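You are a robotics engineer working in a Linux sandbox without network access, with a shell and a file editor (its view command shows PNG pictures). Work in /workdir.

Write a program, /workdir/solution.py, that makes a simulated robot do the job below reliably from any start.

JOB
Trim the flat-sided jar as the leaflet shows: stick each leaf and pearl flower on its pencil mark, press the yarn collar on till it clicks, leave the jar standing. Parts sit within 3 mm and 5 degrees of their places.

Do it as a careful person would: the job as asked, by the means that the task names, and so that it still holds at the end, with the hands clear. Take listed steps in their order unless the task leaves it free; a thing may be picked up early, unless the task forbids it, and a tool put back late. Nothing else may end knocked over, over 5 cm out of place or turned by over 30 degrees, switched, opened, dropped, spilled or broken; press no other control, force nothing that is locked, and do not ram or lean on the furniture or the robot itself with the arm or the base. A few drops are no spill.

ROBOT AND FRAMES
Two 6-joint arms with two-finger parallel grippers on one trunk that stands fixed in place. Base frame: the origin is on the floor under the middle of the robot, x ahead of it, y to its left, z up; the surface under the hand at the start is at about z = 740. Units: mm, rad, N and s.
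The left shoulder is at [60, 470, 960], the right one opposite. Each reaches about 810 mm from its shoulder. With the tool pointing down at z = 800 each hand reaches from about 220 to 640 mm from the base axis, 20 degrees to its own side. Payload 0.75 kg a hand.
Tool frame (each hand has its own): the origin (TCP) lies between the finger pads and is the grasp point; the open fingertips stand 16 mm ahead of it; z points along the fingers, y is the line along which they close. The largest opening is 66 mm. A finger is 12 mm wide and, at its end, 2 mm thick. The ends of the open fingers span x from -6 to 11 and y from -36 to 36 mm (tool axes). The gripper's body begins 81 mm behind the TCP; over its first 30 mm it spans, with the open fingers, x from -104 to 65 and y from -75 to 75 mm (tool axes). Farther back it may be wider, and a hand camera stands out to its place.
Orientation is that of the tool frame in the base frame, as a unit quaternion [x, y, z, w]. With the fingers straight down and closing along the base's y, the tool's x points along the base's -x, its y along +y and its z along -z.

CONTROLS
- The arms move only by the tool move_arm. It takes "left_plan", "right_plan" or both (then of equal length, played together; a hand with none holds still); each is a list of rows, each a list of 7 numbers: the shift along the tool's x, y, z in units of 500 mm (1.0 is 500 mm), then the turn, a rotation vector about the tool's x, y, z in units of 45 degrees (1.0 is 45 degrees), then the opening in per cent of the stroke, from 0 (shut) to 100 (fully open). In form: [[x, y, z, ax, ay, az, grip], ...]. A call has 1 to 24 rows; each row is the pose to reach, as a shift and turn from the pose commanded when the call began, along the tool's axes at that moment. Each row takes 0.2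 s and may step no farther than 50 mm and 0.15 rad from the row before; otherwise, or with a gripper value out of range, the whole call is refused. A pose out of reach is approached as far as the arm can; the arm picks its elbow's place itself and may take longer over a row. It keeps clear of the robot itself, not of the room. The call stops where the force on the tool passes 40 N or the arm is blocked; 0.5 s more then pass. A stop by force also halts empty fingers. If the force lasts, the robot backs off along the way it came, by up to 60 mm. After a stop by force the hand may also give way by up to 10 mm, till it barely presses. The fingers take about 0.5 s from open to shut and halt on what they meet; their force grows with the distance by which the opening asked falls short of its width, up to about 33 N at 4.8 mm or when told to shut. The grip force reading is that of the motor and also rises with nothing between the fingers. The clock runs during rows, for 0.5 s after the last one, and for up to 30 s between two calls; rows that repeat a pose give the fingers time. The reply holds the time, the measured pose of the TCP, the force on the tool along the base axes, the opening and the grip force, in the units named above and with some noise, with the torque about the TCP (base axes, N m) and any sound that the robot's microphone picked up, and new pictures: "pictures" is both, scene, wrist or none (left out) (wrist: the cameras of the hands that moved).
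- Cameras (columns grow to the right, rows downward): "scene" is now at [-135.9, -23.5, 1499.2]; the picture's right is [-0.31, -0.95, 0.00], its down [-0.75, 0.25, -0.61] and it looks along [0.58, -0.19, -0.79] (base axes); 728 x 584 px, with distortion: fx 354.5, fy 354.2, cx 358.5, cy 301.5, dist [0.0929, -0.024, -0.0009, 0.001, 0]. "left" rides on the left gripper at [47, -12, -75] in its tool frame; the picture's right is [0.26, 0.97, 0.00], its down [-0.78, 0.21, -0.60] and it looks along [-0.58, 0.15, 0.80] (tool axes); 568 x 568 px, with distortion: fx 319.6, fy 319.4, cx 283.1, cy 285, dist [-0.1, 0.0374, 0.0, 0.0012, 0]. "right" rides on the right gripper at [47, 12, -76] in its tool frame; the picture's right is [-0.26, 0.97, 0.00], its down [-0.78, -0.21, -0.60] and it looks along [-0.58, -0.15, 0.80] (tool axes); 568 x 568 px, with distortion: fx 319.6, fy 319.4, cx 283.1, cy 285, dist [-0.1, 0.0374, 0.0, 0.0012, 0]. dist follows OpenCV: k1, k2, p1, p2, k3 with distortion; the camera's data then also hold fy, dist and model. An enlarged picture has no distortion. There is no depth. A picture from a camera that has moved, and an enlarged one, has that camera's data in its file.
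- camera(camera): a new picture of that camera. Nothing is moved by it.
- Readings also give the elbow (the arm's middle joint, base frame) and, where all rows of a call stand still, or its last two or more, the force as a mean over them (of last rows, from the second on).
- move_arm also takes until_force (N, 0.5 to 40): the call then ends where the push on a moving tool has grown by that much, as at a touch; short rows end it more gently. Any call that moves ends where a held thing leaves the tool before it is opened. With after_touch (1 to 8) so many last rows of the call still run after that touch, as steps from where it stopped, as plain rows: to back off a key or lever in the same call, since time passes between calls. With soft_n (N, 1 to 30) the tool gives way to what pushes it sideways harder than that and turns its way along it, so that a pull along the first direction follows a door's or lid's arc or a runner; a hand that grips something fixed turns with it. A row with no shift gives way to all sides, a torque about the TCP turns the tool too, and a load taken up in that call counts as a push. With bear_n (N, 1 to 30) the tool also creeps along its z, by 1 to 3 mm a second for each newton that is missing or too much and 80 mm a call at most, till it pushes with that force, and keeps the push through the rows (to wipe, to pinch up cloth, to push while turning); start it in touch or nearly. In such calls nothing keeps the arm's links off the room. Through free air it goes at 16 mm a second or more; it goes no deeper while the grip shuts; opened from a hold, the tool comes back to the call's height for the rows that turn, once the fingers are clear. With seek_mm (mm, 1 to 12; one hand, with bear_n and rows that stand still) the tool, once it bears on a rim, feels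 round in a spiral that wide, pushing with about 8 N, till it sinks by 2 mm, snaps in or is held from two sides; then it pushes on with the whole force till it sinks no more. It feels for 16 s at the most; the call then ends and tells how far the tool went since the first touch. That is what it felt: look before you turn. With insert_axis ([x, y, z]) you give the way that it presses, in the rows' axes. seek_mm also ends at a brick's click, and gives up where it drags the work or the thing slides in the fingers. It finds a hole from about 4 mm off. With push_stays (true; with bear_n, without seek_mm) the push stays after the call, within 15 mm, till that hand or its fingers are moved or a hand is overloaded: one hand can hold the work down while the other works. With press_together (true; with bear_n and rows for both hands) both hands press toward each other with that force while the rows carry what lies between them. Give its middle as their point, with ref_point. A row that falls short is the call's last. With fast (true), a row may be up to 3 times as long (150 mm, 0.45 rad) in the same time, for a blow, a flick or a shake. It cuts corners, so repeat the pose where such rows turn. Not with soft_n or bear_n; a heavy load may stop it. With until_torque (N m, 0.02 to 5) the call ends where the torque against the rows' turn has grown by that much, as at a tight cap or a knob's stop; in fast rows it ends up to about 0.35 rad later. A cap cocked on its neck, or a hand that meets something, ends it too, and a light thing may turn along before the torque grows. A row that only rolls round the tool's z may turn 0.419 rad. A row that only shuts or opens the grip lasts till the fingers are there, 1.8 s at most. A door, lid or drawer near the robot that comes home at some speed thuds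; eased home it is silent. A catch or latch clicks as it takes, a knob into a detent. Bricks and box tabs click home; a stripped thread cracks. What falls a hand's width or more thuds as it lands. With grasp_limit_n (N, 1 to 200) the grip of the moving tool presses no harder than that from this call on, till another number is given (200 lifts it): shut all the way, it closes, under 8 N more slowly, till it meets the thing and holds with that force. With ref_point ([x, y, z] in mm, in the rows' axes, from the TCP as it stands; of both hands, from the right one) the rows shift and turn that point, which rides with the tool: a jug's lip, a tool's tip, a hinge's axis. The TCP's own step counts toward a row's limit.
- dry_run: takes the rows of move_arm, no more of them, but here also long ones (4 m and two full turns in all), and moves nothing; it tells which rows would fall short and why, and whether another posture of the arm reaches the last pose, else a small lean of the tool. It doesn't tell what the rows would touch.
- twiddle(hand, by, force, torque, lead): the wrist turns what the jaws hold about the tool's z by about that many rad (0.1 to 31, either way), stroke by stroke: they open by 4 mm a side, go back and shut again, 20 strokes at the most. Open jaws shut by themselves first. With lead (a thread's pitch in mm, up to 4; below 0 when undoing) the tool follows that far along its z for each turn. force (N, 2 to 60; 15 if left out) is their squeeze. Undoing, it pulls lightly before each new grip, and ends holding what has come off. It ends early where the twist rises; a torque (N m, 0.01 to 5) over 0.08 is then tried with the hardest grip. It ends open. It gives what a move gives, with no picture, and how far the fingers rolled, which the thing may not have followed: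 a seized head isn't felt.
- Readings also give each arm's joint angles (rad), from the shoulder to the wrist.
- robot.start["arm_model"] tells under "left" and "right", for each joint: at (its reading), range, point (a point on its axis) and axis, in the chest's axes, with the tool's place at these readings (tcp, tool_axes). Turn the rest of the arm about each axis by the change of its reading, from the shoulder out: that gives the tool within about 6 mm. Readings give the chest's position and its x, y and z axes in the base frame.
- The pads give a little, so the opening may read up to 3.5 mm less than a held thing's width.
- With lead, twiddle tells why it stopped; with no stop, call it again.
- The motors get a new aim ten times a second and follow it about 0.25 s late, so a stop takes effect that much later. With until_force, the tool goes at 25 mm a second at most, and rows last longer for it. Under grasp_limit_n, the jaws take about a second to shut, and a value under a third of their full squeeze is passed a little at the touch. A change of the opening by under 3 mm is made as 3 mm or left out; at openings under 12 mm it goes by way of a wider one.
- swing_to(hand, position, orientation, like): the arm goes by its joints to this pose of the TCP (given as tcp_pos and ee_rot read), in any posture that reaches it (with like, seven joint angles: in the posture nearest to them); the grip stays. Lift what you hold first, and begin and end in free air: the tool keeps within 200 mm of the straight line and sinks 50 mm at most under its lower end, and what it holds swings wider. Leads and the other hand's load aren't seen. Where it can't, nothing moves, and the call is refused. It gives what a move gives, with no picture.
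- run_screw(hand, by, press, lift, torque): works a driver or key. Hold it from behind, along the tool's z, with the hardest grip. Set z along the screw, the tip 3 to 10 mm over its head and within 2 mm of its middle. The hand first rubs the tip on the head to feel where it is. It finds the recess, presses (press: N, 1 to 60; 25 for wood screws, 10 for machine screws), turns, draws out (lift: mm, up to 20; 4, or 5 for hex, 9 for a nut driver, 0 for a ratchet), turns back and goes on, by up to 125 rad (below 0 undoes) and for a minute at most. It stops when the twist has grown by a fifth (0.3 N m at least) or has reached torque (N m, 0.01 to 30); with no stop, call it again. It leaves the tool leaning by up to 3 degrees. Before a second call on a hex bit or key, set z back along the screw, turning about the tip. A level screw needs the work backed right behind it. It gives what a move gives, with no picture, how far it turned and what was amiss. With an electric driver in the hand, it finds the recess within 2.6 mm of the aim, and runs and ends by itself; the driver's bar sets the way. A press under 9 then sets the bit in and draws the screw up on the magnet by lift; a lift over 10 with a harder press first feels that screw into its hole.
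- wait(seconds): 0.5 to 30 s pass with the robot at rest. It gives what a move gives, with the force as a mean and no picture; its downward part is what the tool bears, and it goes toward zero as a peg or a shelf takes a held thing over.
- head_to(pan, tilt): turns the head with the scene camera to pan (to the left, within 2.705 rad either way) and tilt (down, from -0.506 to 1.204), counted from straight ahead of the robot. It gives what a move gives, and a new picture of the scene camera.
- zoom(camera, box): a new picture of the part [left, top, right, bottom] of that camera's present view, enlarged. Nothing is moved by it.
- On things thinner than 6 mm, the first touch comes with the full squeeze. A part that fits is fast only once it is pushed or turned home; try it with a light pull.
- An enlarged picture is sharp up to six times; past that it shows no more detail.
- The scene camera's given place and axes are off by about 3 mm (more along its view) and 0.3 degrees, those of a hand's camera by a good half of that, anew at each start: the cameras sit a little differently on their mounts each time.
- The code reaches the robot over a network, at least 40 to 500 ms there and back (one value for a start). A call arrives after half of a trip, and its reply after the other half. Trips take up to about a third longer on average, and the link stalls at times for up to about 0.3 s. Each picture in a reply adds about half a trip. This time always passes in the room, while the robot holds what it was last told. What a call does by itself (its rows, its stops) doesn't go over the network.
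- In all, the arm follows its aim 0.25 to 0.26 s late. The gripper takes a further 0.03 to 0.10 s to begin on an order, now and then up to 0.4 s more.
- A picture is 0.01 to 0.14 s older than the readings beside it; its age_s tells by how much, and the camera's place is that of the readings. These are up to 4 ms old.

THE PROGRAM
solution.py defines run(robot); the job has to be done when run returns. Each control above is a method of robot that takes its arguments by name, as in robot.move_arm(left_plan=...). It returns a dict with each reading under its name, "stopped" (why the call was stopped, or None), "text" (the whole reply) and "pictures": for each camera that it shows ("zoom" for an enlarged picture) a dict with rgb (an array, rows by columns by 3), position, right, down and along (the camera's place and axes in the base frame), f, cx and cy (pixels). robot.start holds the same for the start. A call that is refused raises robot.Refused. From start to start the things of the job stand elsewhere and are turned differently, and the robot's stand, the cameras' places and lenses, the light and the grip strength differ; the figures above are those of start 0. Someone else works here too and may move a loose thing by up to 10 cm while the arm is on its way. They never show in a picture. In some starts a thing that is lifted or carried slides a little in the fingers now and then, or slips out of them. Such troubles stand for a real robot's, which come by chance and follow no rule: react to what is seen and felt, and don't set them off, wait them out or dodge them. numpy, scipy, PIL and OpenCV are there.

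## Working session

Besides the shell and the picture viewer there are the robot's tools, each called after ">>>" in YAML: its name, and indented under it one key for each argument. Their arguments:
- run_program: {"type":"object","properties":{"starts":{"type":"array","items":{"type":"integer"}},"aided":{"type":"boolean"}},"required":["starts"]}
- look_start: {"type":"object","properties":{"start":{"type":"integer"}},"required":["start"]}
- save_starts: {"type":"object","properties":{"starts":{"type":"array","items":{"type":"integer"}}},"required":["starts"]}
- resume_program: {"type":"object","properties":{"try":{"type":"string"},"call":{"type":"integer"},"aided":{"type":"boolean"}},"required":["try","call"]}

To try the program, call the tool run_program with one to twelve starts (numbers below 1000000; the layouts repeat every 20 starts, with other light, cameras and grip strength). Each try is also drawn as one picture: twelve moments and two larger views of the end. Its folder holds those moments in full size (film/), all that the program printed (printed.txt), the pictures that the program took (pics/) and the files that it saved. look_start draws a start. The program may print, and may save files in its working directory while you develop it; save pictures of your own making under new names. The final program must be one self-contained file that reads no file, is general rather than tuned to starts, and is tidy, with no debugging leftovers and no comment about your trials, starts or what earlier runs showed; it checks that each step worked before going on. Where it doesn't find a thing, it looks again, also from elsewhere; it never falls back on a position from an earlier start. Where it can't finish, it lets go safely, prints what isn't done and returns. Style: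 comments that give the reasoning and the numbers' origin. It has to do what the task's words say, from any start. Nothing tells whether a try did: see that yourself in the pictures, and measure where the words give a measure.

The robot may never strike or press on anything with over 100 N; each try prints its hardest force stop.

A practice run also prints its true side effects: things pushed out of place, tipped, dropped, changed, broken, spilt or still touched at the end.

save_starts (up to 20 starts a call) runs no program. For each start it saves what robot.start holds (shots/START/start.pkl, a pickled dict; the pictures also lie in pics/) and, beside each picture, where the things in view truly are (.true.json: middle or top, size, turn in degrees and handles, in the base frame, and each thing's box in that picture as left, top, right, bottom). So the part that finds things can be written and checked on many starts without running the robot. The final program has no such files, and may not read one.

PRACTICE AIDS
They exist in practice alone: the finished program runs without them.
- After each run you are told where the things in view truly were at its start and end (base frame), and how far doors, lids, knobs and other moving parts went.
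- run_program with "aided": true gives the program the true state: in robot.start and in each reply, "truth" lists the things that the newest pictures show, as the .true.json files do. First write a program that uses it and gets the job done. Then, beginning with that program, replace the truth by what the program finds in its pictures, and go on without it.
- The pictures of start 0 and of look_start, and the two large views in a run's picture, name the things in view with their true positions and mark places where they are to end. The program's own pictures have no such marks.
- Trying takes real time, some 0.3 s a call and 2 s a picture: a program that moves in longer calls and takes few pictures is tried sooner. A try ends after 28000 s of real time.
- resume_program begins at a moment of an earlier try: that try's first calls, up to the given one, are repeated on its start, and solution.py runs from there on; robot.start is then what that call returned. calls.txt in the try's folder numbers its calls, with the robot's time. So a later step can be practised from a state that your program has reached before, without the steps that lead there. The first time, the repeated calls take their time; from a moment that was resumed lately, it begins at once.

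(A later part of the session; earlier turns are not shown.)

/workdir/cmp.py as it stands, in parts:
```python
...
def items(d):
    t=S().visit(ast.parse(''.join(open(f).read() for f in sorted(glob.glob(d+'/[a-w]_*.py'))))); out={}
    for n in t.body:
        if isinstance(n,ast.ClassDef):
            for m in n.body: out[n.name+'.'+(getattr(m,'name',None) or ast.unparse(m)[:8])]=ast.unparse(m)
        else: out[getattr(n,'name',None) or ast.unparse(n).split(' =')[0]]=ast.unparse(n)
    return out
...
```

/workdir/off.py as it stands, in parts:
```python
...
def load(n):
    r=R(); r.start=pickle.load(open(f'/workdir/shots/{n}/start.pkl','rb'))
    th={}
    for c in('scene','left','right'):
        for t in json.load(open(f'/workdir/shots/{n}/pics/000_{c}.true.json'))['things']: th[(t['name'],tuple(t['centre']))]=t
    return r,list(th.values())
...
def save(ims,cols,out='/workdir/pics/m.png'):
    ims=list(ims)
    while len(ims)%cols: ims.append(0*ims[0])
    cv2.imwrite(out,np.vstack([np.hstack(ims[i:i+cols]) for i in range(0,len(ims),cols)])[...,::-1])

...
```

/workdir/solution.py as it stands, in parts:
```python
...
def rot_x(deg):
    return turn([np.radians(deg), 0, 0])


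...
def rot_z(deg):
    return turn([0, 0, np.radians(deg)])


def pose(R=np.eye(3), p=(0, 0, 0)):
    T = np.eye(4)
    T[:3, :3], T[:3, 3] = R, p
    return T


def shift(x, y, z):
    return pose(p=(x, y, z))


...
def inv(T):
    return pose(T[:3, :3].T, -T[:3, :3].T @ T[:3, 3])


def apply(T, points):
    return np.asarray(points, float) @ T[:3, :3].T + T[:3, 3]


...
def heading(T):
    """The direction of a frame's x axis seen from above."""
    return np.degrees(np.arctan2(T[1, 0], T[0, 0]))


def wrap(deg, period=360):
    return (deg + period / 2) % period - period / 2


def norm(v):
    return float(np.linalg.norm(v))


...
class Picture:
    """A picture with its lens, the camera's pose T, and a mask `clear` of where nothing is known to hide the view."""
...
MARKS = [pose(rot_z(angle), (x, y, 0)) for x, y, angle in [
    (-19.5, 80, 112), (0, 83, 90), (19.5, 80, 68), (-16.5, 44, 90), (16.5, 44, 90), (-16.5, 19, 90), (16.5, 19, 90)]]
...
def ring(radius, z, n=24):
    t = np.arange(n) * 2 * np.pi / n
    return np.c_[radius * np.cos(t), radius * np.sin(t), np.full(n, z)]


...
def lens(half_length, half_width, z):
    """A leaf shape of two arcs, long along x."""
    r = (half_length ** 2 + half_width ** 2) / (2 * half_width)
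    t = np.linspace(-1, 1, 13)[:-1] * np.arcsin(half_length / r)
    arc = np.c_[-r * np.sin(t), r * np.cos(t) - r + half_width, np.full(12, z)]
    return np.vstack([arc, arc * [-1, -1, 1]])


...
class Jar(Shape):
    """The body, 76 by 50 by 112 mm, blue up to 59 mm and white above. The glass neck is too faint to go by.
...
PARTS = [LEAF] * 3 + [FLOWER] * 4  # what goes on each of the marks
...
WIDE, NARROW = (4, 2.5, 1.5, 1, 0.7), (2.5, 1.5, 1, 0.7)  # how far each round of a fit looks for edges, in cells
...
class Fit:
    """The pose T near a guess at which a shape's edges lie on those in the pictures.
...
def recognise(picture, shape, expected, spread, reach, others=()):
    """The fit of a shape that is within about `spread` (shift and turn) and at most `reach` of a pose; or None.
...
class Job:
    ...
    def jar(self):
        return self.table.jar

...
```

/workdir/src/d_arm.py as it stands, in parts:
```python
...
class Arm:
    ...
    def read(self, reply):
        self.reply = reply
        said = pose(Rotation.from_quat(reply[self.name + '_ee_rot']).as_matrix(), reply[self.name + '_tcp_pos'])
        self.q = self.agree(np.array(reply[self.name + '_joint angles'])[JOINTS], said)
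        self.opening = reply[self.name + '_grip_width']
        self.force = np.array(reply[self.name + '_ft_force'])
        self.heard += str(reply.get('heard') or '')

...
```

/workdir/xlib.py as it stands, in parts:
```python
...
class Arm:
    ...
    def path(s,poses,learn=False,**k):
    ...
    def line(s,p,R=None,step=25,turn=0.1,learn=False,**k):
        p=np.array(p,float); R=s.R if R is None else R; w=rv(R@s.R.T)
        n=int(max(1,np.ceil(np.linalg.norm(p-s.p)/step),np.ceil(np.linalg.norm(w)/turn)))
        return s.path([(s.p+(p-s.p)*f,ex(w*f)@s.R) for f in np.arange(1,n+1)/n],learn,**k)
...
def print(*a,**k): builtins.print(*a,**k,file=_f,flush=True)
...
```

View /workdir/runs/071_start183/film.png

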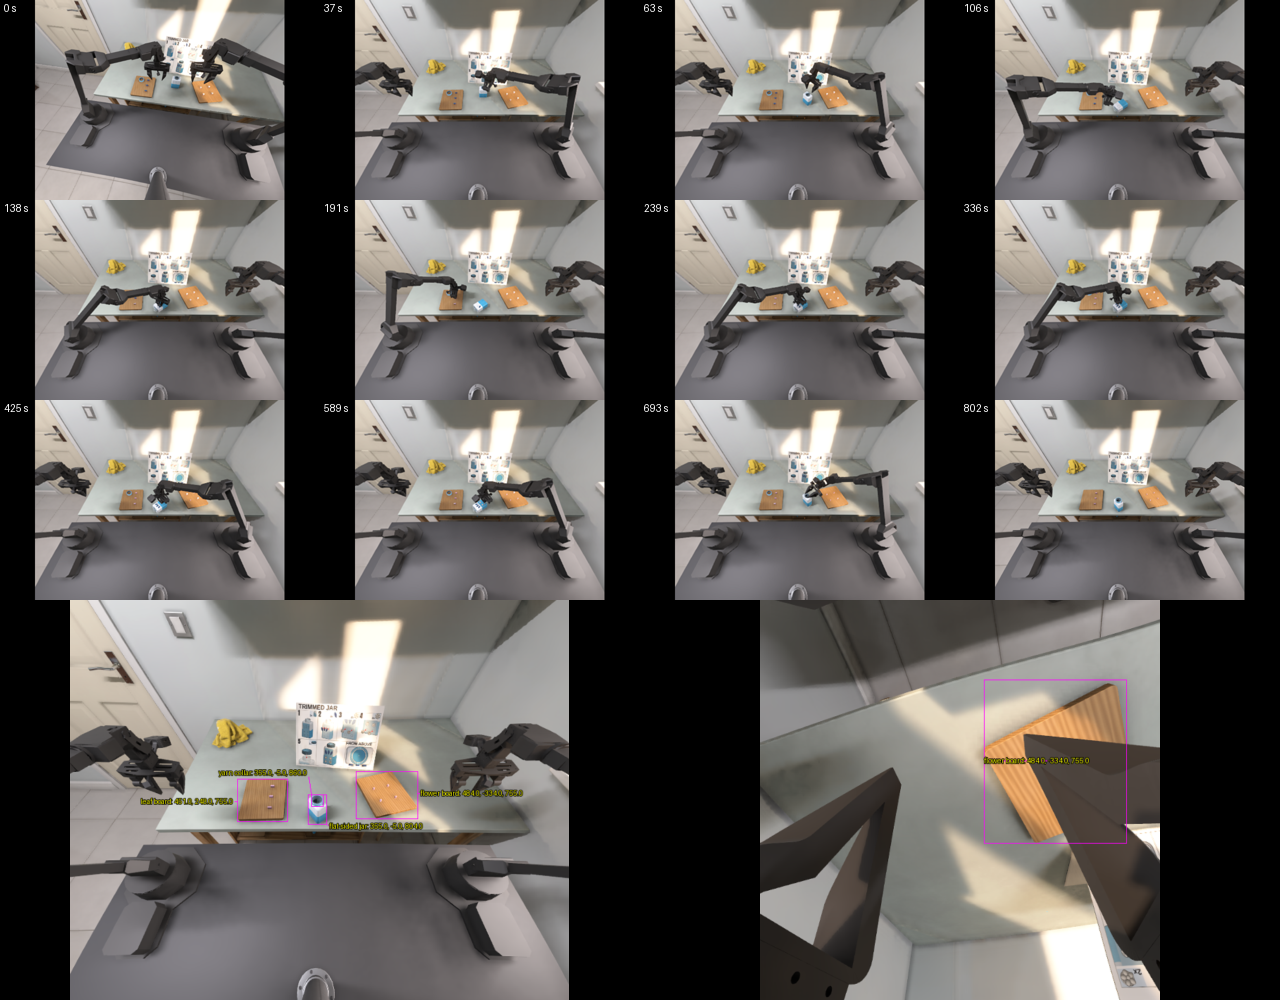

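View /workdir/runs/071_start177/film.png

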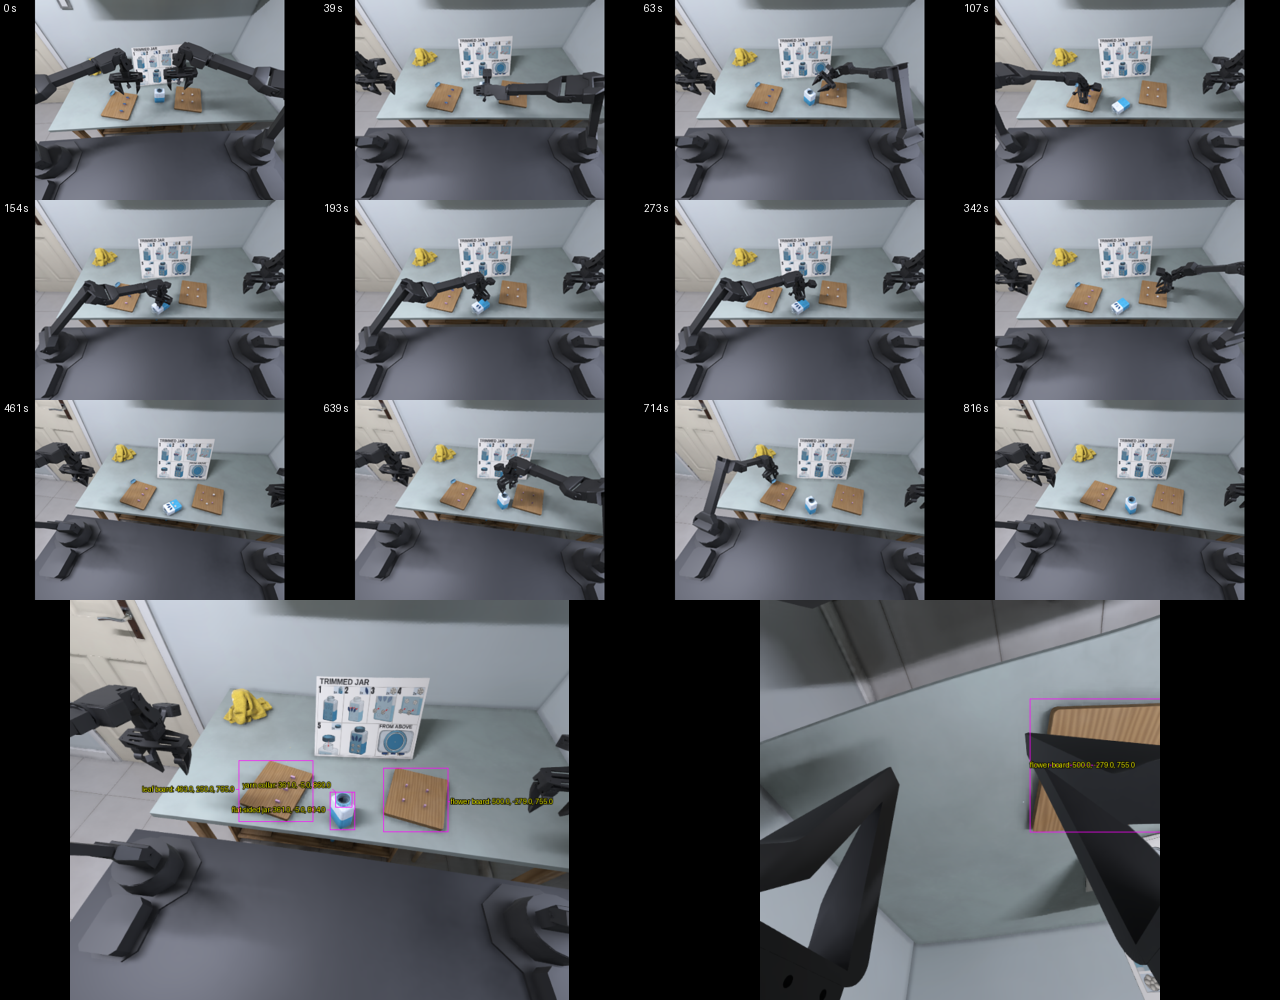

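```bash
cd /workdir && sed -n 255,275p solution.py && grep -n "def stick" -A150 solution.py | sed -n 1,190p; ls runs/071_start183/pics | wc -l; ls runs/071_start183/pics | tail -60 | tr '\n' ' '; tail -130 runs/071_start183/calls.txt | cut -c1-110 | head -80
```

```text
            seen = (rise.max(1) > 0.15 * level[:, 0]) & picture.inside(uv, reach + 2)
            found.append((uv + t[rise.argmax(1) + 10, None] * normal, seen))
        x = least_squares(lambda x: np.r_[misses(x, found) / 0.5, x / spread], x, x_scale=spread, loss='soft_l1').x
    return moved(x), (abs(misses(x, found)) < 1).sum() / (48 * len(views))


# ------------------------------------------------------------------------------------------------------------ shapes
# All sizes are measured on the things, in enlarged pictures. The jar's frame lies in its marked side, with its origin
# at the middle of the foot, y up the jar and z out of it. A part's frame lies in its glued side, with z to its face.

BLUE, NAVY, PALE, WOOD, LINE = range(5)  # what lies inside an edge; LINE is a pencil line
# The pencil marks in the leaflet's order: the fan of three leaves, the two upper flowers and the two lower ones.
MARKS = [pose(rot_z(angle), (x, y, 0)) for x, y, angle in [
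    (-19.5, 80, 112), (0, 83, 90), (19.5, 80, 68), (-16.5, 44, 90), (16.5, 44, 90), (-16.5, 19, 90), (16.5, 19, 90)]]
NECK = np.array([0, 122.0, -25])  # a point of the jar's axis inside its neck
SEAT = pose(rot_x(-90), (0, 121, -25))  # the collar when it is home


def ring(radius, z, n=24):
    t = np.arange(n) * 2 * np.pi / n
    return np.c_[radius * np.cos(t), radius * np.sin(t), np.full(n, z)]
2185:    def stick(self, k):
2186-        """Puts a part on mark k, again till it lies well, and presses it on."""
2187-        shape, arm = PARTS[k], self.arms[PARTS[k] is FLOWER]
2188-        self.lay_jar()
2189-        jar, part = self.jar, self.loose(shape, self.jar.T @ MARKS[k])
2190-        self.watch_jar(arm, jar.T @ MARKS[k] @ top_grip(0), always=False)
2191-        if self.troubles:  # from then on, no part is trusted to lie face up
2192-            self.set_right(part, jar.T @ MARKS[k])
2193-        else:
2194-            self.look_round(arm, part)
2195-        grip = self.hover_and_measure(arm, part, jar.T @ MARKS[k])
2196-        off = inv(jar.T @ MARKS[k]) @ part.T
2197-        if norm(off[:2, 3]) < 6:
2198-            off = self.check_part(arm, part, k)
2199-        for tries, (far, turned) in enumerate(GOOD_ENOUGH, 1):
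2200-            if norm(off[:2, 3]) < far and abs(wrap(heading(off), shape.period)) < turned:
2201-                break
2202-            if tries == len(GOOD_ENOUGH):
2203-                raise Trouble('a part will not lie on its mark')
2204-            # Part of a miss comes back each time, so half of it is aimed off. Along the pads it stems from where the
2205-            # part was picked up, and so holds only for parts that are fetched from a board.
2206-            fetched = part.T[2, 3] < TABLE + 40
2207-            self.take_part(arm, part, part.T @ grip, WIDTHS[shape] + (14 if fetched else 4.5))
2208-            self.set_part(arm, k, grip, -arm.habit * [fetched, 1])
2209-            off = self.check_part(arm, part, k)
2210-            arm.habit += 0.45 * np.clip(off[:2, 3], -2.5, 2.5) * [fetched, 1]
2211-        self.press_part(arm, part, k, grip)
2212-
2213-    def distrust_neighbours(self, T, opening):
2214-        """A push of 2 N from the side shears a stuck part off without moving it, and that is too little to feel. So
2215-        one that a finger passes within 6 mm, its aim's error and sway, is to be pressed again."""
2216-        points = apply(inv(self.jar.T) @ T, fingers(opening))
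2217-        self.doubted |= {k for k, there in self.jar.shape.stuck.items() if PARTS[k].distance(there, points).min() < 6}
2218-
2219-    def unstick(self, k):
2220-        """Counts the part on mark k as loose again."""
2221-        self.doubted.discard(k)
2222-        self.table.things.append(Thing(PARTS[k], self.jar.T @ self.jar.shape.stuck.pop(k), (3, 3, 0.3, 0.15)))
2223-
2224-    def check_trim(self):
2225-        """With the jar standing, a part that did not stick has fallen off. One that no view shows counts as such."""
2226-        jar, missing = self.jar, None
2227-        for arm in self.arms[::-1]:
2228-            for V in self.jar_views(arm)[:3]:
2229-                self.alone(arm).travel(V, OVER_JAR)
2230-                picture = arm.look_at(apply(jar.T, jar.shape.cloud), 20)
2231-                fit = arm.see(jar, picture)
2232-                if fit is None:
2233-                    raise Trouble('the jar is not where it was')
2234-                if not fit.face_shown:
2235-                    continue
2236-                fits = {k: Fit([picture], PARTS[k], jar.T @ jar.shape.stuck[k], [1, 1, 1, 0.02, 0.02, 0.02],
2237-                               (3, 2, 1, 0.7)) for k in missing or jar.shape.stuck}
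2238-                missing = [k for k, fit in fits.items() if not fit.good]
2239-                if not missing:
2240-                    return
2241-        if missing:
2242-            for k in missing:
2243-                del jar.shape.stuck[k]
2244-            raise Trouble('a part has come off the jar')
2245-
2246-    # ---- the collar
2247-
2248-    def push_till_click(self, arm, forces):
2249-        """Pushes ever harder, over the 6 to 30 N that such fits take, and no more once the click is heard."""
2250-        for force in forces:
2251-            if not self.collar_on:
2252-                arm.push(force, rows=2)
2253-                self.collar_on = 'snap' in arm.heard or 'click' in arm.heard
2254-        if self.collar_on:
2255-            self.jar.shape.neck = WIDTHS[COLLAR]
2256-
2257-    def bring_collar(self, arm, collar):
2258-        """Slips the collar over the neck and presses it down while it is still held. 20 mm over its seat it is just
2259-        clear of the neck; if it stops more than 8 mm short of the seat, it has caught on the rim."""
2260-        jar = self.jar
2261-        P, grip = self.grip_for(arm, collar, jar.T @ SEAT)
2262-        arm.jaws(66)
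2263-        collar.T = P
2264-        self.take_part(arm, collar, self.hover_over(arm, collar, P @ grip), 66)
2265-        for _ in range(3):
2266-            arm.travel(hovering(jar.T @ SEAT @ grip, COLLAR), OVER_JAR + 10)
2267-            if arm.see(jar, self.look_with(arm, apply(jar.T, jar.shape.cloud))) is None:
2268-                raise Trouble('the jar is not where it was')
2269-            T = jar.T @ SEAT @ grip
2270-            T = shift(*gap(T @ arm.held[1], jar.T @ SEAT)[:3]) @ T
2271-            arm.approach(raised(T, 20), within=1.0)
2272-            self.check_grip(arm)
2273-            arm.move(raised(T, 1), step=4)
2274-            if gap(T, arm.tool)[2] < 8:
2275-                break
2276-            arm.move(raised(T, 30), step=8)
2277-        else:
2278-            raise Trouble('the collar will not go over the neck')
2279-        self.push_till_click(arm, (12, 18, 24, 29))
2280-        arm.jaws(66)
2281-        arm.held = None
2282-        arm.move(raised(T, 40), step=8)
2283-
2284-    def press_collar(self):
2285-        """Stands the jar up and gets the collar home on it."""
2286-        self.stand_jar()
2287-        self.hand_over_jar()
2288-        arm, jar, table = self.left, self.jar, self.table
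2289-        self.watch_jar(arm, jar.T @ neck_grip(0, 90))
2290-        seat = jar.T @ SEAT
2291-        # The survey masks the jar, so a collar that it did not find is first looked for on the neck.
2292-        if not any(thing.shape is COLLAR for thing in table.things) and not table.ruled_out(seat[:3, 3]):
2293-            table.things.append(Thing(COLLAR, raised(seat, 5), (3, 3, 5, 0.1)))
2294-        collar = self.loose(COLLAR, seat)
2295-        self.set_right(collar, seat)
2296-        arm.heard = ''
2297-        if norm(gap(collar.T, seat)[:3]) > 7:
2298-            self.bring_collar(arm, collar)
2299-        if not self.collar_on:  # it is on the neck but not home: the fingertips, 45 mm apart, push on its top
2300-            collar.T = jar.T @ SEAT
2301-            T = collar.T @ self.grip_for(arm, collar, collar.T)[1]
2302-            arm.travel(raised(T, 40), OVER_JAR + 10)
2303-            arm.jaws(45)
2304-            arm.approach(raised(T, 14), within=1.5)
2305-            self.push_till_click(arm, (20, 26, 31))
2306-            arm.move(raised(T, 40), step=10)
2307-        table.things.remove(collar)
2308-        if not self.collar_on:
2309-            raise Trouble('the collar did not click')
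2310-
2311-    # ---- the whole
2312-
2313-    def let_go(self, arm):
2314-        """Sets down what the hand may still hold, opens it and draws it back. A part goes to a free spot, the jar back
2315-        to where it was taken; the opening tells whether either is still there."""
2316-        thing, held = arm.held or (None, None)
2317-        if thing and thing.shape in WIDTHS and arm.opening > 2:
2318-            arm.move(raised(arm.tool, max(0, self.over - arm.tool[2, 3])))
2319-            leans = (np.degrees(np.arcsin(arm.tool[2, 0])), 0)
2320-            spots = (choose_spot(arm, arm, self.table, thing, held, lean) for lean in leans)
2321-            spot = next((spot for spot in spots if spot is not None), None)
2322-            if spot is None:
2323-                raise Trouble('there is no room to put a part down')
2324-            self.put_down(arm, spot)
2325-        elif thing and arm.opening > 20:
2326-            taken = thing.T @ inv(held)
2327-            if norm(gap(taken, arm.tool)[:3]) > 8:
2328-                arm.move(raised(arm.tool, 15))
2329-                arm.move(raised(taken, arm.tool[2, 3] - taken[2, 3] if is_upright(arm.tool @ held) else 15))
2330-                arm.move(taken, step=5)
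2331-            arm.jaws(60)
2332-        arm.held = None
2333-        if arm.grip == 0 and arm.opening > 1.5:
2334-            arm.jaws(arm.opening + 10)
2335-        if not arm.parked and arm.tool[2, 3] < self.over:
162
266_zoom.json 266_zoom.png 287_zoom.json 287_zoom.png 289_zoom.json 289_zoom.png 291_zoom.json 291_zoom.png 298_zoom.json 298_zoom.png 303_zoom.json 303_zoom.png 320_zoom.json 320_zoom.png 322_zoom.json 322_zoom.png 324_zoom.json 324_zoom.png 330_zoom.json 330_zoom.png 335_zoom.json 335_zoom.png 341_zoom.json 341_zoom.png 348_zoom.json 348_zoom.png 365_zoom.json 365_zoom.png 367_zoom.json 367_zoom.png 370_zoom.json 370_zoom.png 375_zoom.json 375_zoom.png 379_zoom.json 379_zoom.png 397_zoom.json 397_zoom.png 401_zoom.json 401_zoom.png 412_zoom.json 412_zoom.png 415_zoom.json 415_zoom.png 426_zoom.json 426_zoom.png 428_zoom.json 428_zoom.png 430_zoom.json 430_zoom.png 432_zoom.json 432_zoom.png 435_zoom.json 435_zoom.png 439_zoom.json 439_zoom.png 446_zoom.json 446_zoom.png 456_zoom.json 456_zoom.png 278 537.2 s move_arm
279 537.6 s zoom
280 542.5 s move_arm
281 542.7 s zoom
282 544.4 s move_arm
283 546.9 s move_arm
284 548.7 s move_arm
285 554.3 s move_arm
286 555.9 s move_arm
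287 556.2 s zoom
288 558.9 s move_arm
289 560.1 s move_arm
290 561.7 s move_arm
291 562.0 s zoom
292 563.7 s move_arm
293 566.1 s move_arm
294 568.5 s move_arm
295 570.1 s move_arm
296 571.3 s move_arm
297 571.6 s zoom
298 574.4 s move_arm
299 576.8 s move_arm
300 579.2 s move_arm
301 581.6 s move_arm
302 583.0 s move_arm
303 584.6 s move_arm
304 584.9 s zoom
305 586.6 s move_arm
306 589.0 s move_arm
307 591.4 s move_arm
308 593.3 s move_arm
309 594.5 s move_arm
310 596.9 s move_arm
311 598.6 s move_arm
312 599.8 s move_arm
313 602.2 s move_arm
314 604.0 s move_arm
315 605.2 s move_arm
316 607.6 s move_arm
317 610.7 s move_arm
318 611.9 s move_arm
319 613.5 s move_arm
320 613.8 s zoom
321 617.7 s move_arm
322 618.1 s zoom
323 622.9 s move_arm
324 623.2 s zoom
325 625.0 s move_arm
326 627.4 s move_arm
327 629.4 s move_arm
328 634.2 s move_arm
329 634.5 s zoom
330 637.3 s move_arm
331 638.7 s move_arm
332 640.3 s move_arm
333 640.6 s zoom
334 642.8 s move_arm
335 645.2 s move_arm
336 647.6 s move_arm
337 650.0 s move_arm
338 651.8 s move_arm
339 653.0 s move_arm
340 655.4 s move_arm
341 657.2 s move_arm
342 658.5 s move_arm
343 661.0 s move_arm
344 662.8 s move_arm
345 664.0 s move_arm
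346 666.4 s move_arm
347 669.5 s move_arm
348 670.7 s move_arm
349 672.2 s move_arm
350 672.6 s zoom
351 675.3 s move_arm
352 681.0 s move_arm
353 683.0 s move_arm
354 683.3 s zoom
355 685.2 s move_arm
356 686.4 s move_arm
357 687.6 s move_arm
```

```bash
cd /workdir && sed -i 's/^M=.*/import sys; M=np.array([(-19.5,79),(0,82),(19.5,79),(-16.5,43),(-16.5,18),(16.5,43),(16.5,18)])+[0,float(sys.argv[1])]/' chk.py && python3 chk.py 1 | cut -c1-130; python3 chk.py 0.5 | tail -1; grep -n "GOOD_ENOUGH =" -B3 solution.py; cat runs/071_start183/pics/456_zoom.json | head -c 600; echo; python3 - <<'E'
import re,glob
from PIL import Image
calls=[l.split() for l in open('runs/071_start183/calls.txt')]
z=[int(c[0]) for c in calls if len(c)>3 and c[3] in('zoom','camera','head_to')]
print(z[-22:])
import os
fs=sorted(glob.glob('runs/071_start183/pics/*.png'))
print([os.path.basename(f) for f in fs[-22:]])
E
```

```text
172 [1.2 1.1 0.4 1.  1.2 0.9 1.1] depth [-27. -27. -28. -29. -28. -29. -29.]
173 [2.2 2.2 0.8 1.4 1.1 2.2 1. ] depth [-27. -27. -27. -28. -28. -29. -28.]
174 [0.4 1.8 1.1 0.9 1.  1.2 1. ] depth [-27. -27. -28. -29. -29. -28. -29.]
175 [2.6 0.3 1.3 1.2 1.6 1.  2. ] depth [-27. -27. -27. -28. -28. -28. -28.]
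176 [1.4 0.7 0.  0.2 1.1 1.  1. ] depth [-28. -27. -27. -29. -28. -29. -28.]
177 [1.1 1.1 1.  0.2 1.2 1.5 1.1] depth [-27. -27. -27. -29. -29. -28. -28.]
178 [1.4 1.2 1.1 1.2 1.  1.4 1.4] depth [-28. -27. -28. -29. -29. -28. -28.]
179 [1.  1.  1.3 1.5 1.1 1.3 1.3] depth [-27. -27. -27. -28. -29. -29. -29.]
180 [0.5 1.  1.1 2.1 2.1 1.2 1.2] depth [-27. -27. -26. -28. -28. -28. -28.]
181 [0.1 0.8 0.6 0.1 1.  1.  0.2] depth [-27. -27. -27. -28. -28. -28. -28.]
182 [1.  0.5 0.6 1.4 1.4 1.1 2.3] depth [-27. -27. -26. -28. -28. -28. -28.]
183 [0.4 1.  2.4 2.  2.  2.3 2. ] depth [-26. -26. -27. -27. -27. -28. -28.]
mean [[0.43, -0.08], [0.44, -0.17], [-0.07, -0.17], [-0.0, -0.67], [-0.14, -0.5], [-0.3, -1.0], [-0.42, -0.58]]
sd [[0.91, 0.86], [0.73, 0.8], [0.87, 0.69], [0.8, 0.75], [0.73, 1.04], [0.87, 0.41], [0.5, 1.11]]
max 2.6213451481672263
max 2.526436644877057
1693-OVER_PARTS, OVER_JAR = 832.0, 910.0
1694-# How far (mm, degrees) a part may be from its mark, as it is found and after each time it is put there. The task
1695-# allows 3 and 5, and the camera is good to about 0.3 and 1. The limits ease, since each new grip may lose the part.
1696:GOOD_ENOUGH = [(2.6, 4.2), (2.0, 3.2), (2.2, 3.5), (2.4, 3.8), (2.5, 4.0)]
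{"position": [464.4, -172.6, 939.9], "right": [-0.8822, -0.4332, 0.1848], "down": [0.0437, 0.3154, 0.9479], "along": [-0.469, 0.8443, -0.2593], "f": 722.3, "cx": 281.6, "cy": 592.7, "age_s": 0.04}
[281, 287, 291, 297, 304, 320, 322, 324, 329, 333, 350, 354, 364, 367, 377, 379, 381, 383, 386, 390, 396, 406]
['324_zoom.png', '330_zoom.png', '335_zoom.png', '341_zoom.png', '348_zoom.png', '365_zoom.png', '367_zoom.png', '370_zoom.png', '375_zoom.png', '379_zoom.png', '397_zoom.png', '401_zoom.png', '412_zoom.png', '415_zoom.png', '426_zoom.png', '428_zoom.png', '430_zoom.png', '432_zoom.png', '435_zoom.png', '439_zoom.png', '446_zoom.png', '456_zoom.png']
```

```bash
cd /workdir && sed -n '/^class Fit/,/^class /p' solution.py | head -90; sed -n '/^class Jar/,/^LEAF = /p' solution.py; sed -n '/def check_part/,/def press_part/p' solution.py
```

```text
class Fit:
    """The pose T near a guess at which a shape's edges lie on those in the pictures.

    `spread` says how far the guess may be off: a shift of the shape's middle and a turn about it, in base axes.
    `covariance` says the same of the result. `share` is the share of the outline that fits, `face` that of the
    details on the jar's marked side. A seventh unknown lets the outline swell, as blur and glare make it do; without
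    it they would be taken for nearness.
    """

    def __init__(self, pictures, shape, guess, spread, widths=WIDE):
        self.shape, self.T = shape, guess
        spread, swell = np.r_[spread, 0.5 * shape.spread], 0.0
        for width in shape.cell * np.array(widths):
            points, normals, kinds, errors, face, offsets, found, visible = (
                np.concatenate(part) for part in zip(*[measure(p, shape, self.T, width) for p in pictures]))
            before, middle = self.T, apply(self.T, shape.middle)
            H = np.c_[normals, np.cross(points - middle, normals), kinds != LINE]
            gone = np.r_[gap(guess @ shift(*shape.middle), before @ shift(*shape.middle)), 0]
            errors = np.maximum(errors, np.where(face, 0.35, 0.25) * (width - shape.cell))
            x = np.r_[np.zeros(6), swell]
            # Edges that stray by more than `scale` errors fade out. Neighbours err alike, so three count as one.
            for scale in (6, 4, 3, 2, 2, 2):
                weights = found / errors ** 2 / (1 + ((offsets - H @ x) / (scale * errors)) ** 2) ** 2 / 3
                information, pull = H.T @ (weights[:, None] * H), H.T @ (weights * offsets)
                x = np.linalg.solve(information + np.diag(spread ** -2), pull - gone / spread ** 2)
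            swell = x[6]
            self.T = shift(*x[:3]) @ about(before, middle, turn(x[3:6]))
        hits = found & (abs(offsets - H @ x) < 2 * errors + 0.1)
        # Fewer than 20 points in view can fit by chance, so they don't count in full.
        self.share, self.face = (hits[rows].sum() / max(visible[rows].sum(), 20) for rows in (~face, face))
        self.face_shown = visible[face].sum() >= 20
        loose = np.r_[50, 50, 50, 0.5, 0.5, 0.5, spread[6]] ** -2  # stands for "unknown" and keeps the inverse finite
        self.covariance = np.linalg.inv(information + np.diag(loose))[:6, :6]
        self.pearls = 1.0
        if shape in PARTS:  # half a mm on a width of 10: so small a thing tells its distance only to 5 per cent
            ray = self.T[:3, 3] - pictures[-1].T[:3, 3]
            self.covariance[:3, :3] += np.outer(ray, ray) * 0.05 ** 2
        if shape is FLOWER and facing(pictures[-1], self.T) > 0.3:  # it is round, and the pearls tell its turn
            angle, self.pearls = petal_turn(pictures[-1], self.T)
            self.T = self.T @ pose(rot_z(angle))
            self.covariance[5] = self.covariance[:, 5] = 0
            self.covariance[5, 5] = 0.02 ** 2

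    @property
    def good(self):
        """A thing in plain view fits by 0.9 or more, and edges met by chance seldom by 0.7. The marks are so telling
        that with them less of the outline will do."""
        if self.face_shown:
            return self.face > 0.55 and self.share > 0.45
        return self.share > 0.7 and self.pearls > 0.015


def spun(T, shape, angles):
    """The pose T turned about the upright through the shape's middle by each of the angles."""
    return [about(T, apply(T, shape.middle), rot_z(angle)) for angle in angles]


def unsure(picture, shape, guesses):
    """More guesses, for a camera that may be rolled by 8 degrees and 15 mm nearer or farther than it is thought:
    the task gives up to 6 degrees for an arm that has not yet been calibrated."""
    middle = apply(guesses[0], shape.middle)
    ray = (middle - picture.T[:3, 3]) / norm(middle - picture.T[:3, 3])
    return [shift(*ray * depth) @ about(T, middle, turn(ray * np.radians(roll)))
            for T in guesses for depth in (0, -13, 13) for roll in (0, -4, 4, -8, 8)]


def best_fit(picture, shape, guess, spread, searches):
    """The best of the good fits that look so far for edges, or None. A wide one can be drawn off by a shadow."""
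    fits = [Fit([picture], shape, guess, spread, widths) for widths in searches]
    return max((fit for fit in fits if fit.good), key=lambda fit: fit.share + fit.face, default=None)


def recognise(picture, shape, expected, spread, reach, others=()):
    """The fit of a shape that is within about `spread` (shift and turn) and at most `reach` of a pose; or None.
    What lies within 7 mm, less than a part's width, of the poses `others` is one of those things."""
    loose = 2 * spread + [2, 2, 0, 0, 0, 0.1]
    big = isinstance(shape, Jar)
    fit = big and reach < 25 and best_fit(picture, shape, expected, loose, [WIDE, NARROW])
    if fit:
        return fit
    angles = np.arange(-90, 90, 7.5)
    angles = angles[abs(angles) < 8 + 3 * np.degrees(spread[5])]
    guesses = spun(expected, shape, [0] if shape is FLOWER else angles)
    if big and norm(spread[3:5]) > 0.025:
        guesses = unsure(picture, shape, [expected])
    found = [T for _, T in search(picture, shape, guesses, reach)
             if all(norm(gap(T, other)[:2]) > 7 for other in others)]
    fits = (best_fit(picture, shape, T, loose, [(6, *WIDE), NARROW] if big else [WIDE]) for T in found[:3])
    return next((fit for fit in fits if fit), None)

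class Jar(Shape):
    """The body, 76 by 50 by 112 mm, blue up to 59 mm and white above. The glass neck is too faint to go by.
    `stuck` holds the poses of the parts on it by their marks' numbers, `neck` the width at which it is gripped."""

    UPRIGHT = pose(rot_x(-90), (0, 0, -25))  # from a frame with z along the jar's axis

    def __init__(self):
        levels = [(0, 3), (3, 0), (59, 0), (106, 0), (112, 5)]  # heights, and how far the wall is drawn in there
        cloud = np.vstack([rounded(38 - inset, 25 - inset, 9.5 - inset, height) for height, inset in levels])
        super().__init__(apply(self.UPRIGHT, cloud), BLUE, 1.6, 0.6)
        self.stuck, self.neck = {}, 42.0

    def edges(self, eye):
        """The outline, the near side of the border between blue and white, and the marks or the parts on them."""
        outline = along(silhouette(self.cloud, eye), 72, BLUE, self.spread)
        sight = eye - outline[:, :3]
        across = np.linalg.norm(np.cross(outline[:, 3:6], sight), axis=1)
        outline = outline[across > 0.3 * np.linalg.norm(sight, axis=1)]  # an edge seen end-on is no use
        outline[outline[:, 1] > 59, 6] = PALE
        found, borders = [outline], [rounded(38, 25, 9.5, 59.1)[::-1]]
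        if eye[1] < -40:  # from well beyond the foot its bottom shows, and the blue ends at the rim of that
            found, borders = [outline[outline[:, 1] > 2]], borders + [rounded(35, 22, 6.5, 0)]
        for loop in borders:
            border = along(apply(self.UPRIGHT, loop), 60, BLUE, 0.5)
            sight = eye - border[:, :3]
            outward = np.cross([0, 1, 0], border[:, 3:6]) * (1 if border[0, 1] > 1 else -1)
            found.append(border[(outward * sight).sum(1) > 0.2 * np.linalg.norm(sight, axis=1)])
        if eye[2] > 0.3 * norm(eye - self.middle):  # seen flatter than that, the pencil lines run together
            for k, (mark, part) in enumerate(zip(MARKS, PARTS)):
                if k in self.stuck:
                    found.append(along(silhouette(apply(self.stuck[k], part.cloud), eye), 24, part.kind, 0.4, True))
                else:
                    line = lens(12.6, 4.73, 0) if part is LEAF else ring(5.7, 0)
                    found.append(along(apply(mark, line), 24, LINE, 0.12, True))
        return np.vstack(found)


LEAF = Leaf()
    def check_part(self, arm, part, k):
        """Where the part lies in the frame of mark k. Both it and the jar are taken from one picture, so the arm's
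        errors drop out. The fingers may have shifted the jar, so it begins a new rest."""
        jar = self.jar
        jar.put(pose(jar.T[:3, :3], [*jar.T[:2, 3], TABLE + 50]), (3, 3, 0.3, 0.03))
        picture = arm.look_at(apply(jar.T @ MARKS[k], ring(42, 0)), 0)
        if arm.see(part, picture, self.others(part)) is None:
            raise Trouble('a part is not where it was put')
        picture.hide(apply(part.T, part.shape.cloud * 1.2))
        if arm.see(jar, picture) is None:
            raise Trouble('the jar is not where it was')
        off = inv(jar.T @ MARKS[k]) @ part.T
        return off

    def press_part(self, arm, part, k, grip):
```

```bash
cd /workdir && python3 - <<'E'
import glob,os
from PIL import Image,ImageDraw
fs=sorted(glob.glob('runs/071_start183/pics/*.png'))[-16:]
W=300
M=Image.new('RGB',(W*4,W*4))
for i,f in enumerate(fs):
    im=Image.open(f).convert('RGB'); im.thumbnail((W,W)); ImageDraw.Draw(im).text((4,4),os.path.basename(f),fill='red'); M.paste(im,(i%4*W,i//4*W))
M.save('pics/m.png')
E
```

```text
(no output)
```

View /workdir/pics/m.png

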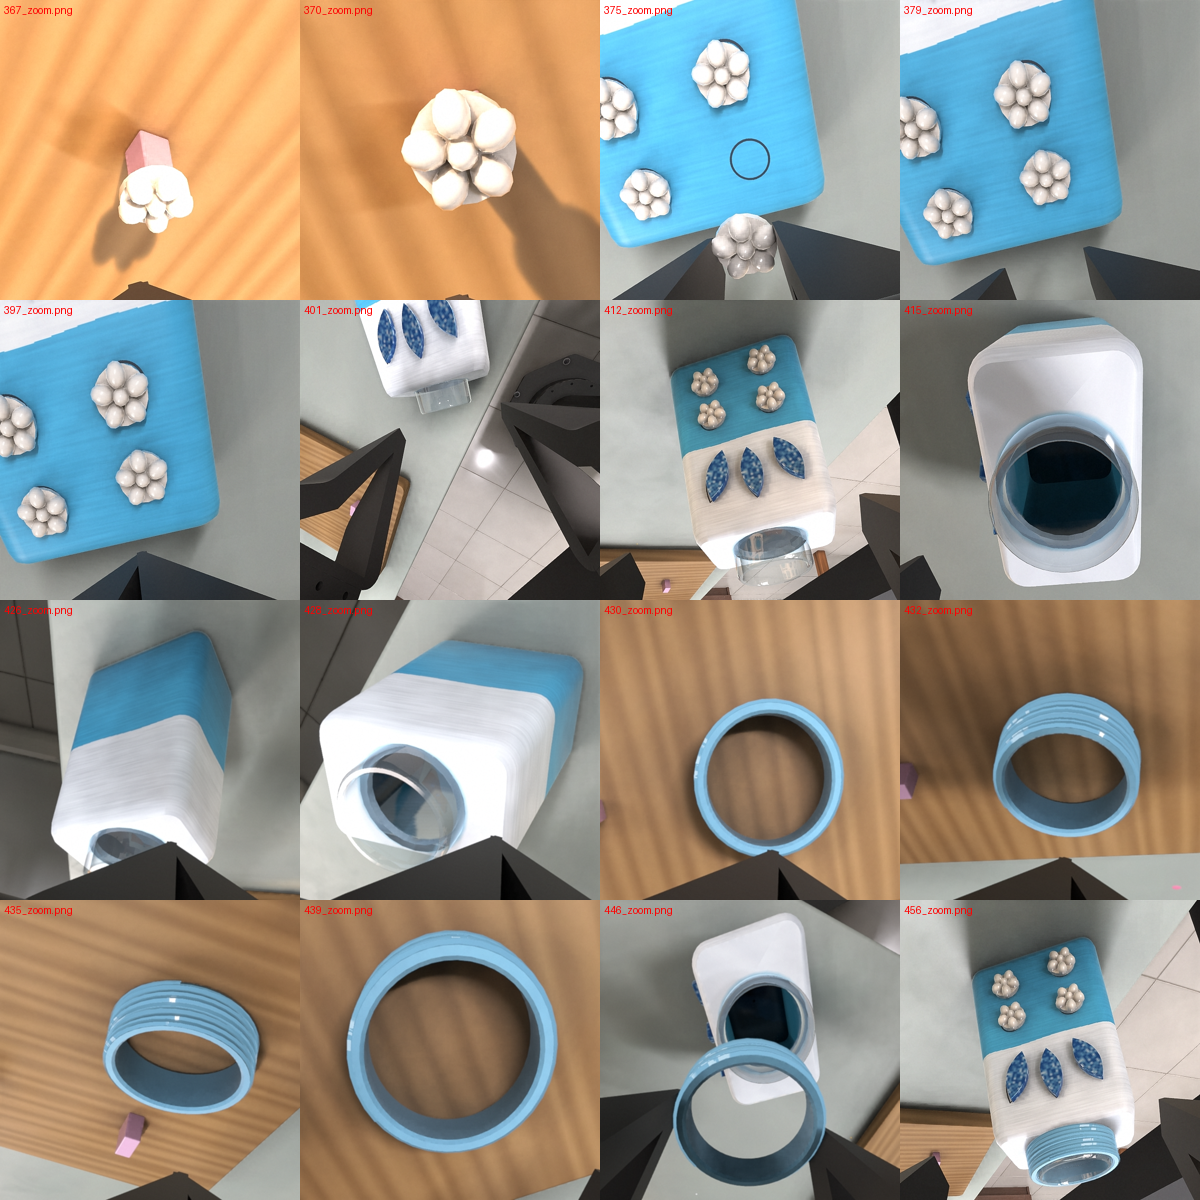

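```bash
cd /workdir && cat > chk2.py <<'E'
import glob, json, sys, numpy as np, cv2
from PIL import Image, ImageDraw
import solution as S
from solution import *
sys.argv=[0,'0']
import io,contextlib
with contextlib.redirect_stdout(io.StringIO()):
    import chk
tiles=[]
for s,((x,y,a),P) in chk.D.items():
    f=sorted(glob.glob(f'runs/071_start{s}/pics/*_zoom.png'))[-1]
    d=json.load(open(f[:-4]+'.json')); d['rgb']=np.array(Image.open(f).convert('RGB'))
    pic=Picture(d); jar=Jar(); jar.stuck={k:m for k,m in enumerate(MARKS)}
    T=pose(rot_z(a),(x,y,740))@pose(rot_x(90))@shift(0,0,25)
    fit=recognise(pic,jar,T,np.array([15,15,15,.06,.06,.06]),45)
    if fit is None: print(s,'no fit'); continue
    J=fit.T
    for it in range(3):
        for k in range(7):
            g=Fit([pic],PARTS[k],J@jar.stuck[k],[2,2,2,.1,.1,.1],(3,2,1,.7))
            # back onto the face, along the line of sight
            o=inv(J)@g.T; e=apply(inv(J),pic.T[:3,3]); p=e+(o[:3,3]-e)*e[2]/(e[2]-o[2,3])
            tip=apply(o,[10,0,0]); tip=e+(tip-e)*e[2]/(e[2]-tip[2])
            jar.stuck[k]=pose(rot_z(np.degrees(np.arctan2(*(tip-p)[1::-1]))),p)
        J=Fit([pic],jar,J,[3,3,3,.03,.03,.03],NARROW).T
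    offs=[inv(MARKS[k])@jar.stuck[k] for k in range(7)]
    print(s,'mm',np.round([norm(o[:2,3]) for o in offs],1),'leaf deg',np.round([wrap(heading(o),180) for o in offs[:3]],1))
    # the face, rectified, with the marks drawn in
    u,v=np.meshgrid(np.arange(-40,40,.25),np.arange(135,0,-.25))
    Pc=apply(inv(pic.T)@J,np.c_[u.ravel(),v.ravel(),np.full(u.size,1.0)])
    uv=(Pc[:,:2]/Pc[:,2:]*pic.f+pic.c).reshape(*u.shape,2).astype(np.float32)
    im=Image.fromarray(cv2.remap(d['rgb'],uv[...,0],uv[...,1],cv2.INTER_CUBIC)); dr=ImageDraw.Draw(im)
    for k,m in enumerate(MARKS):
        L=apply(m,lens(12.6,4.73,0) if k<3 else ring(5.7,0)); q=[((p[0]+40)*4,(135-p[1])*4) for p in L]
        dr.line(q+q[:1],fill='red')
    dr.text((4,4),str(s),fill='yellow'); tiles.append(im)
M=Image.new('RGB',(320*6,540*2))
for i,t in enumerate(tiles): M.paste(t,(i%6*320,i//6*540))
M.save('pics/m.png')
E
PYTHONPATH=.:$PYTHONPATH python3 chk2.py
```

```text
172 mm [0.5 0.8 0.1 2.6 1.3 2.1 1.7] leaf deg [-0.4  0.5 -0.3]
173 mm [1.3 0.6 0.4 1.8 2.4 1.7 2.1] leaf deg [ 0.1  3.5 -0.1]
174 mm [0.2 1.5 0.4 1.3 2.1 2.  1.8] leaf deg [0.1 3.3 1. ]
175 mm [1.  0.4 1.4 1.1 2.4 0.8 3.5] leaf deg [-0.6  0.9  0.8]
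176 mm [0.9 0.9 0.6 1.3 1.8 1.6 1.1] leaf deg [0.4 1.4 0.6]
177 mm [0.9 0.4 0.4 1.8 2.8 2.5 2.3] leaf deg [-0.2  0.3 -0.5]
178 mm [0.6 0.6 0.9 2.1 3.  0.3 2.6] leaf deg [0.8 1.3 1.4]
179 mm [0.9 1.  1.4 1.3 2.3 2.7 1.7] leaf deg [0.9 0.6 0.5]
180 mm [0.5 0.2 0.5 2.9 1.8 2.6 1.8] leaf deg [-1.   1.5  0.4]
181 mm [0.2 0.4 1.2 1.6 1.5 2.9 1. ] leaf deg [-0.2  0.5 -0.1]
182 mm [1.  0.3 0.8 2.2 1.6 0.9 2.7] leaf deg [-1.   0.9  0.5]
183 mm [0.2 0.7 1.5 2.9 2.8 2.9 0.5] leaf deg [-0.3  1.9  1.3]
```

View /workdir/pics/m.png

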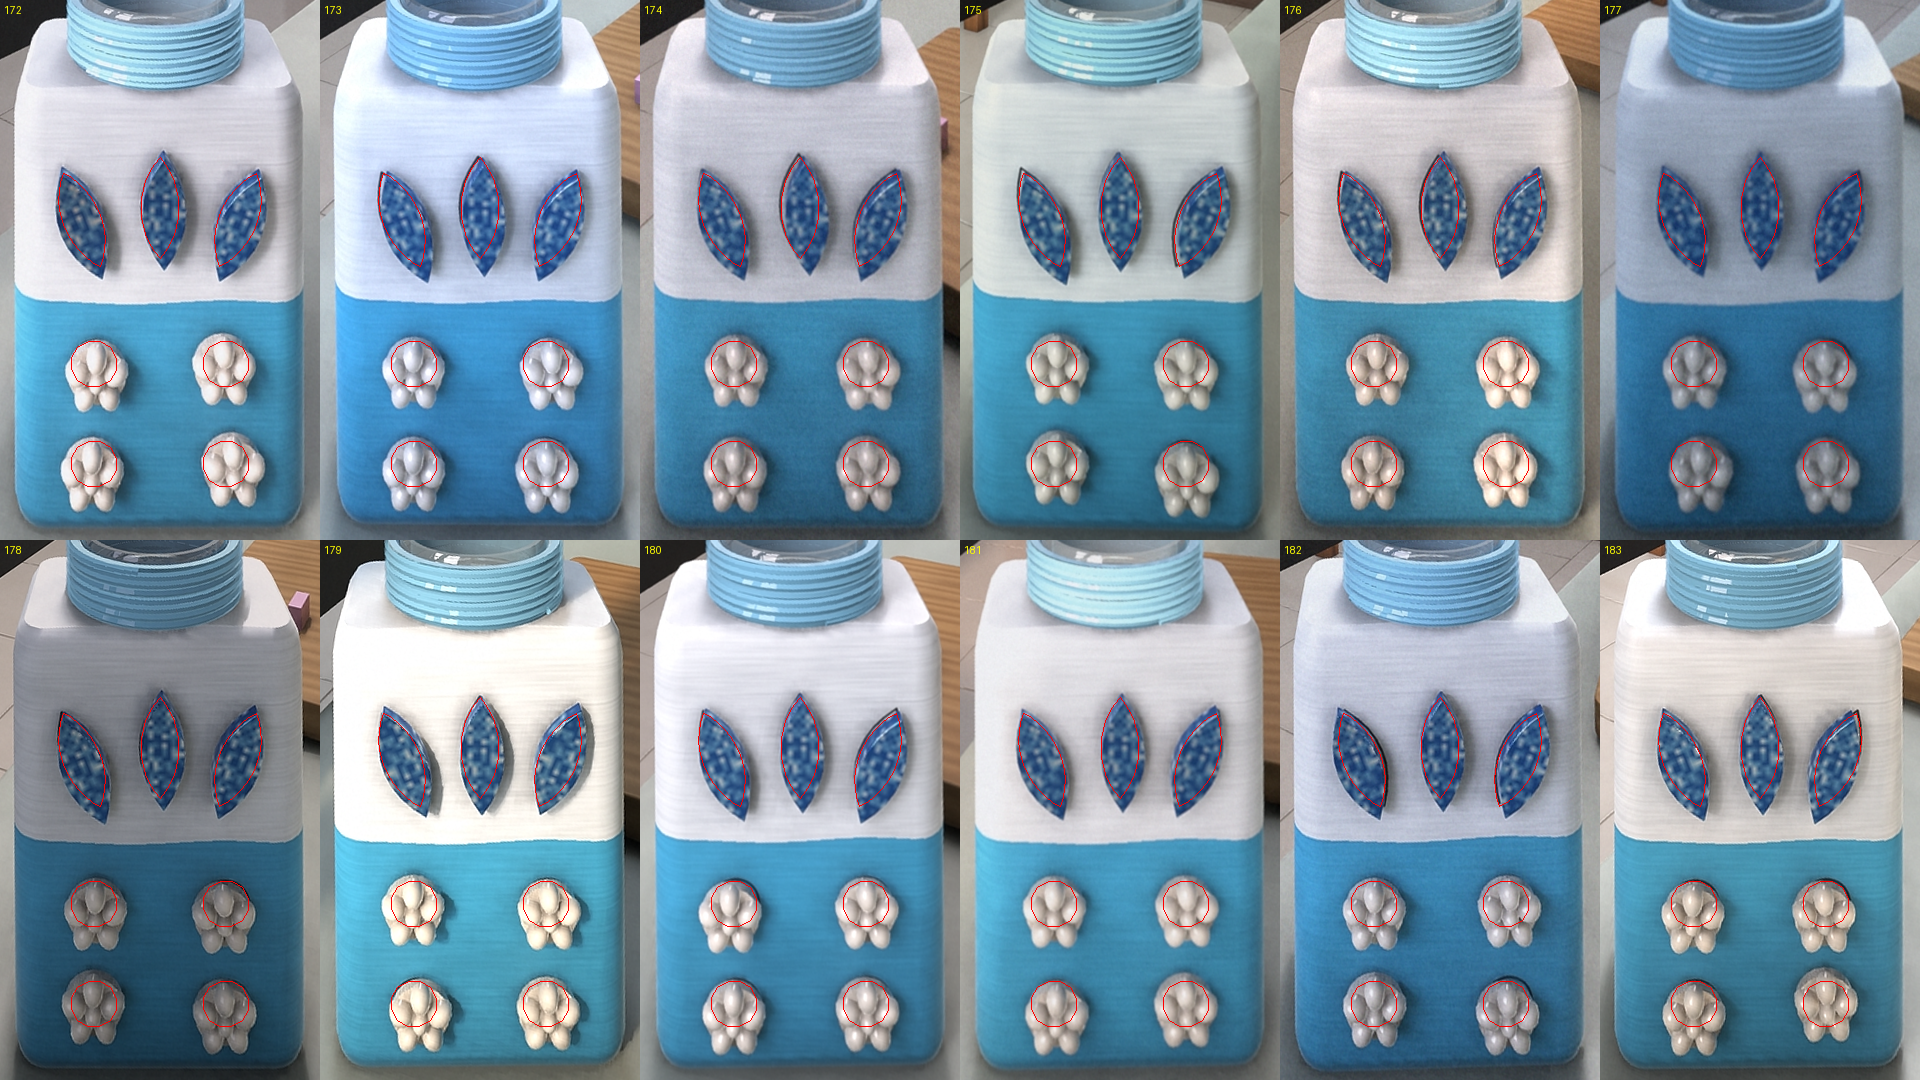

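```bash
cd /workdir && cat >> chk2.py <<'E'
E
python3 - <<'E'
src=open('/workdir/chk2.py').read()
src=src.replace("    # the face, rectified","""    for k in {175:[6],177:[4],178:[4,6],179:[5],180:[3],181:[5],182:[6],183:[3,4,5,6]}.get(s,[]):
        c=MARKS[k][:2,3]; u,v=np.meshgrid(c[0]+np.arange(-11,11,.0667),c[1]+np.arange(11,-11,-.0667))
        Pc=apply(inv(pic.T)@J,np.c_[u.ravel(),v.ravel(),np.zeros(u.size)])
        uv=(Pc[:,:2]/Pc[:,2:]*pic.f+pic.c).reshape(*u.shape,2).astype(np.float32)
        t=Image.fromarray(cv2.remap(d['rgb'],uv[...,0],uv[...,1],cv2.INTER_CUBIC)); dr=ImageDraw.Draw(t)
        dr.text((4,4),f'{s} part {k}',fill='yellow'); dr.line([(10,315),(25,315)],fill='red',width=3); dr.text((30,310),'1 mm',fill='red'); Z.append(t)
    # the face, rectified""").replace("tiles=[]","tiles=[];Z=[]")
src+="""
M=Image.new('RGB',(330*4,330*3))
for i,t in enumerate(Z): M.paste(t,(i%4*330,i//4*330))
M.save('pics/m2.png')
"""
open('/workdir/chk3.py','w').write(src)
E
PYTHONPATH=.:$PYTHONPATH python3 chk3.py >/dev/null
```

```text
(no output)
```

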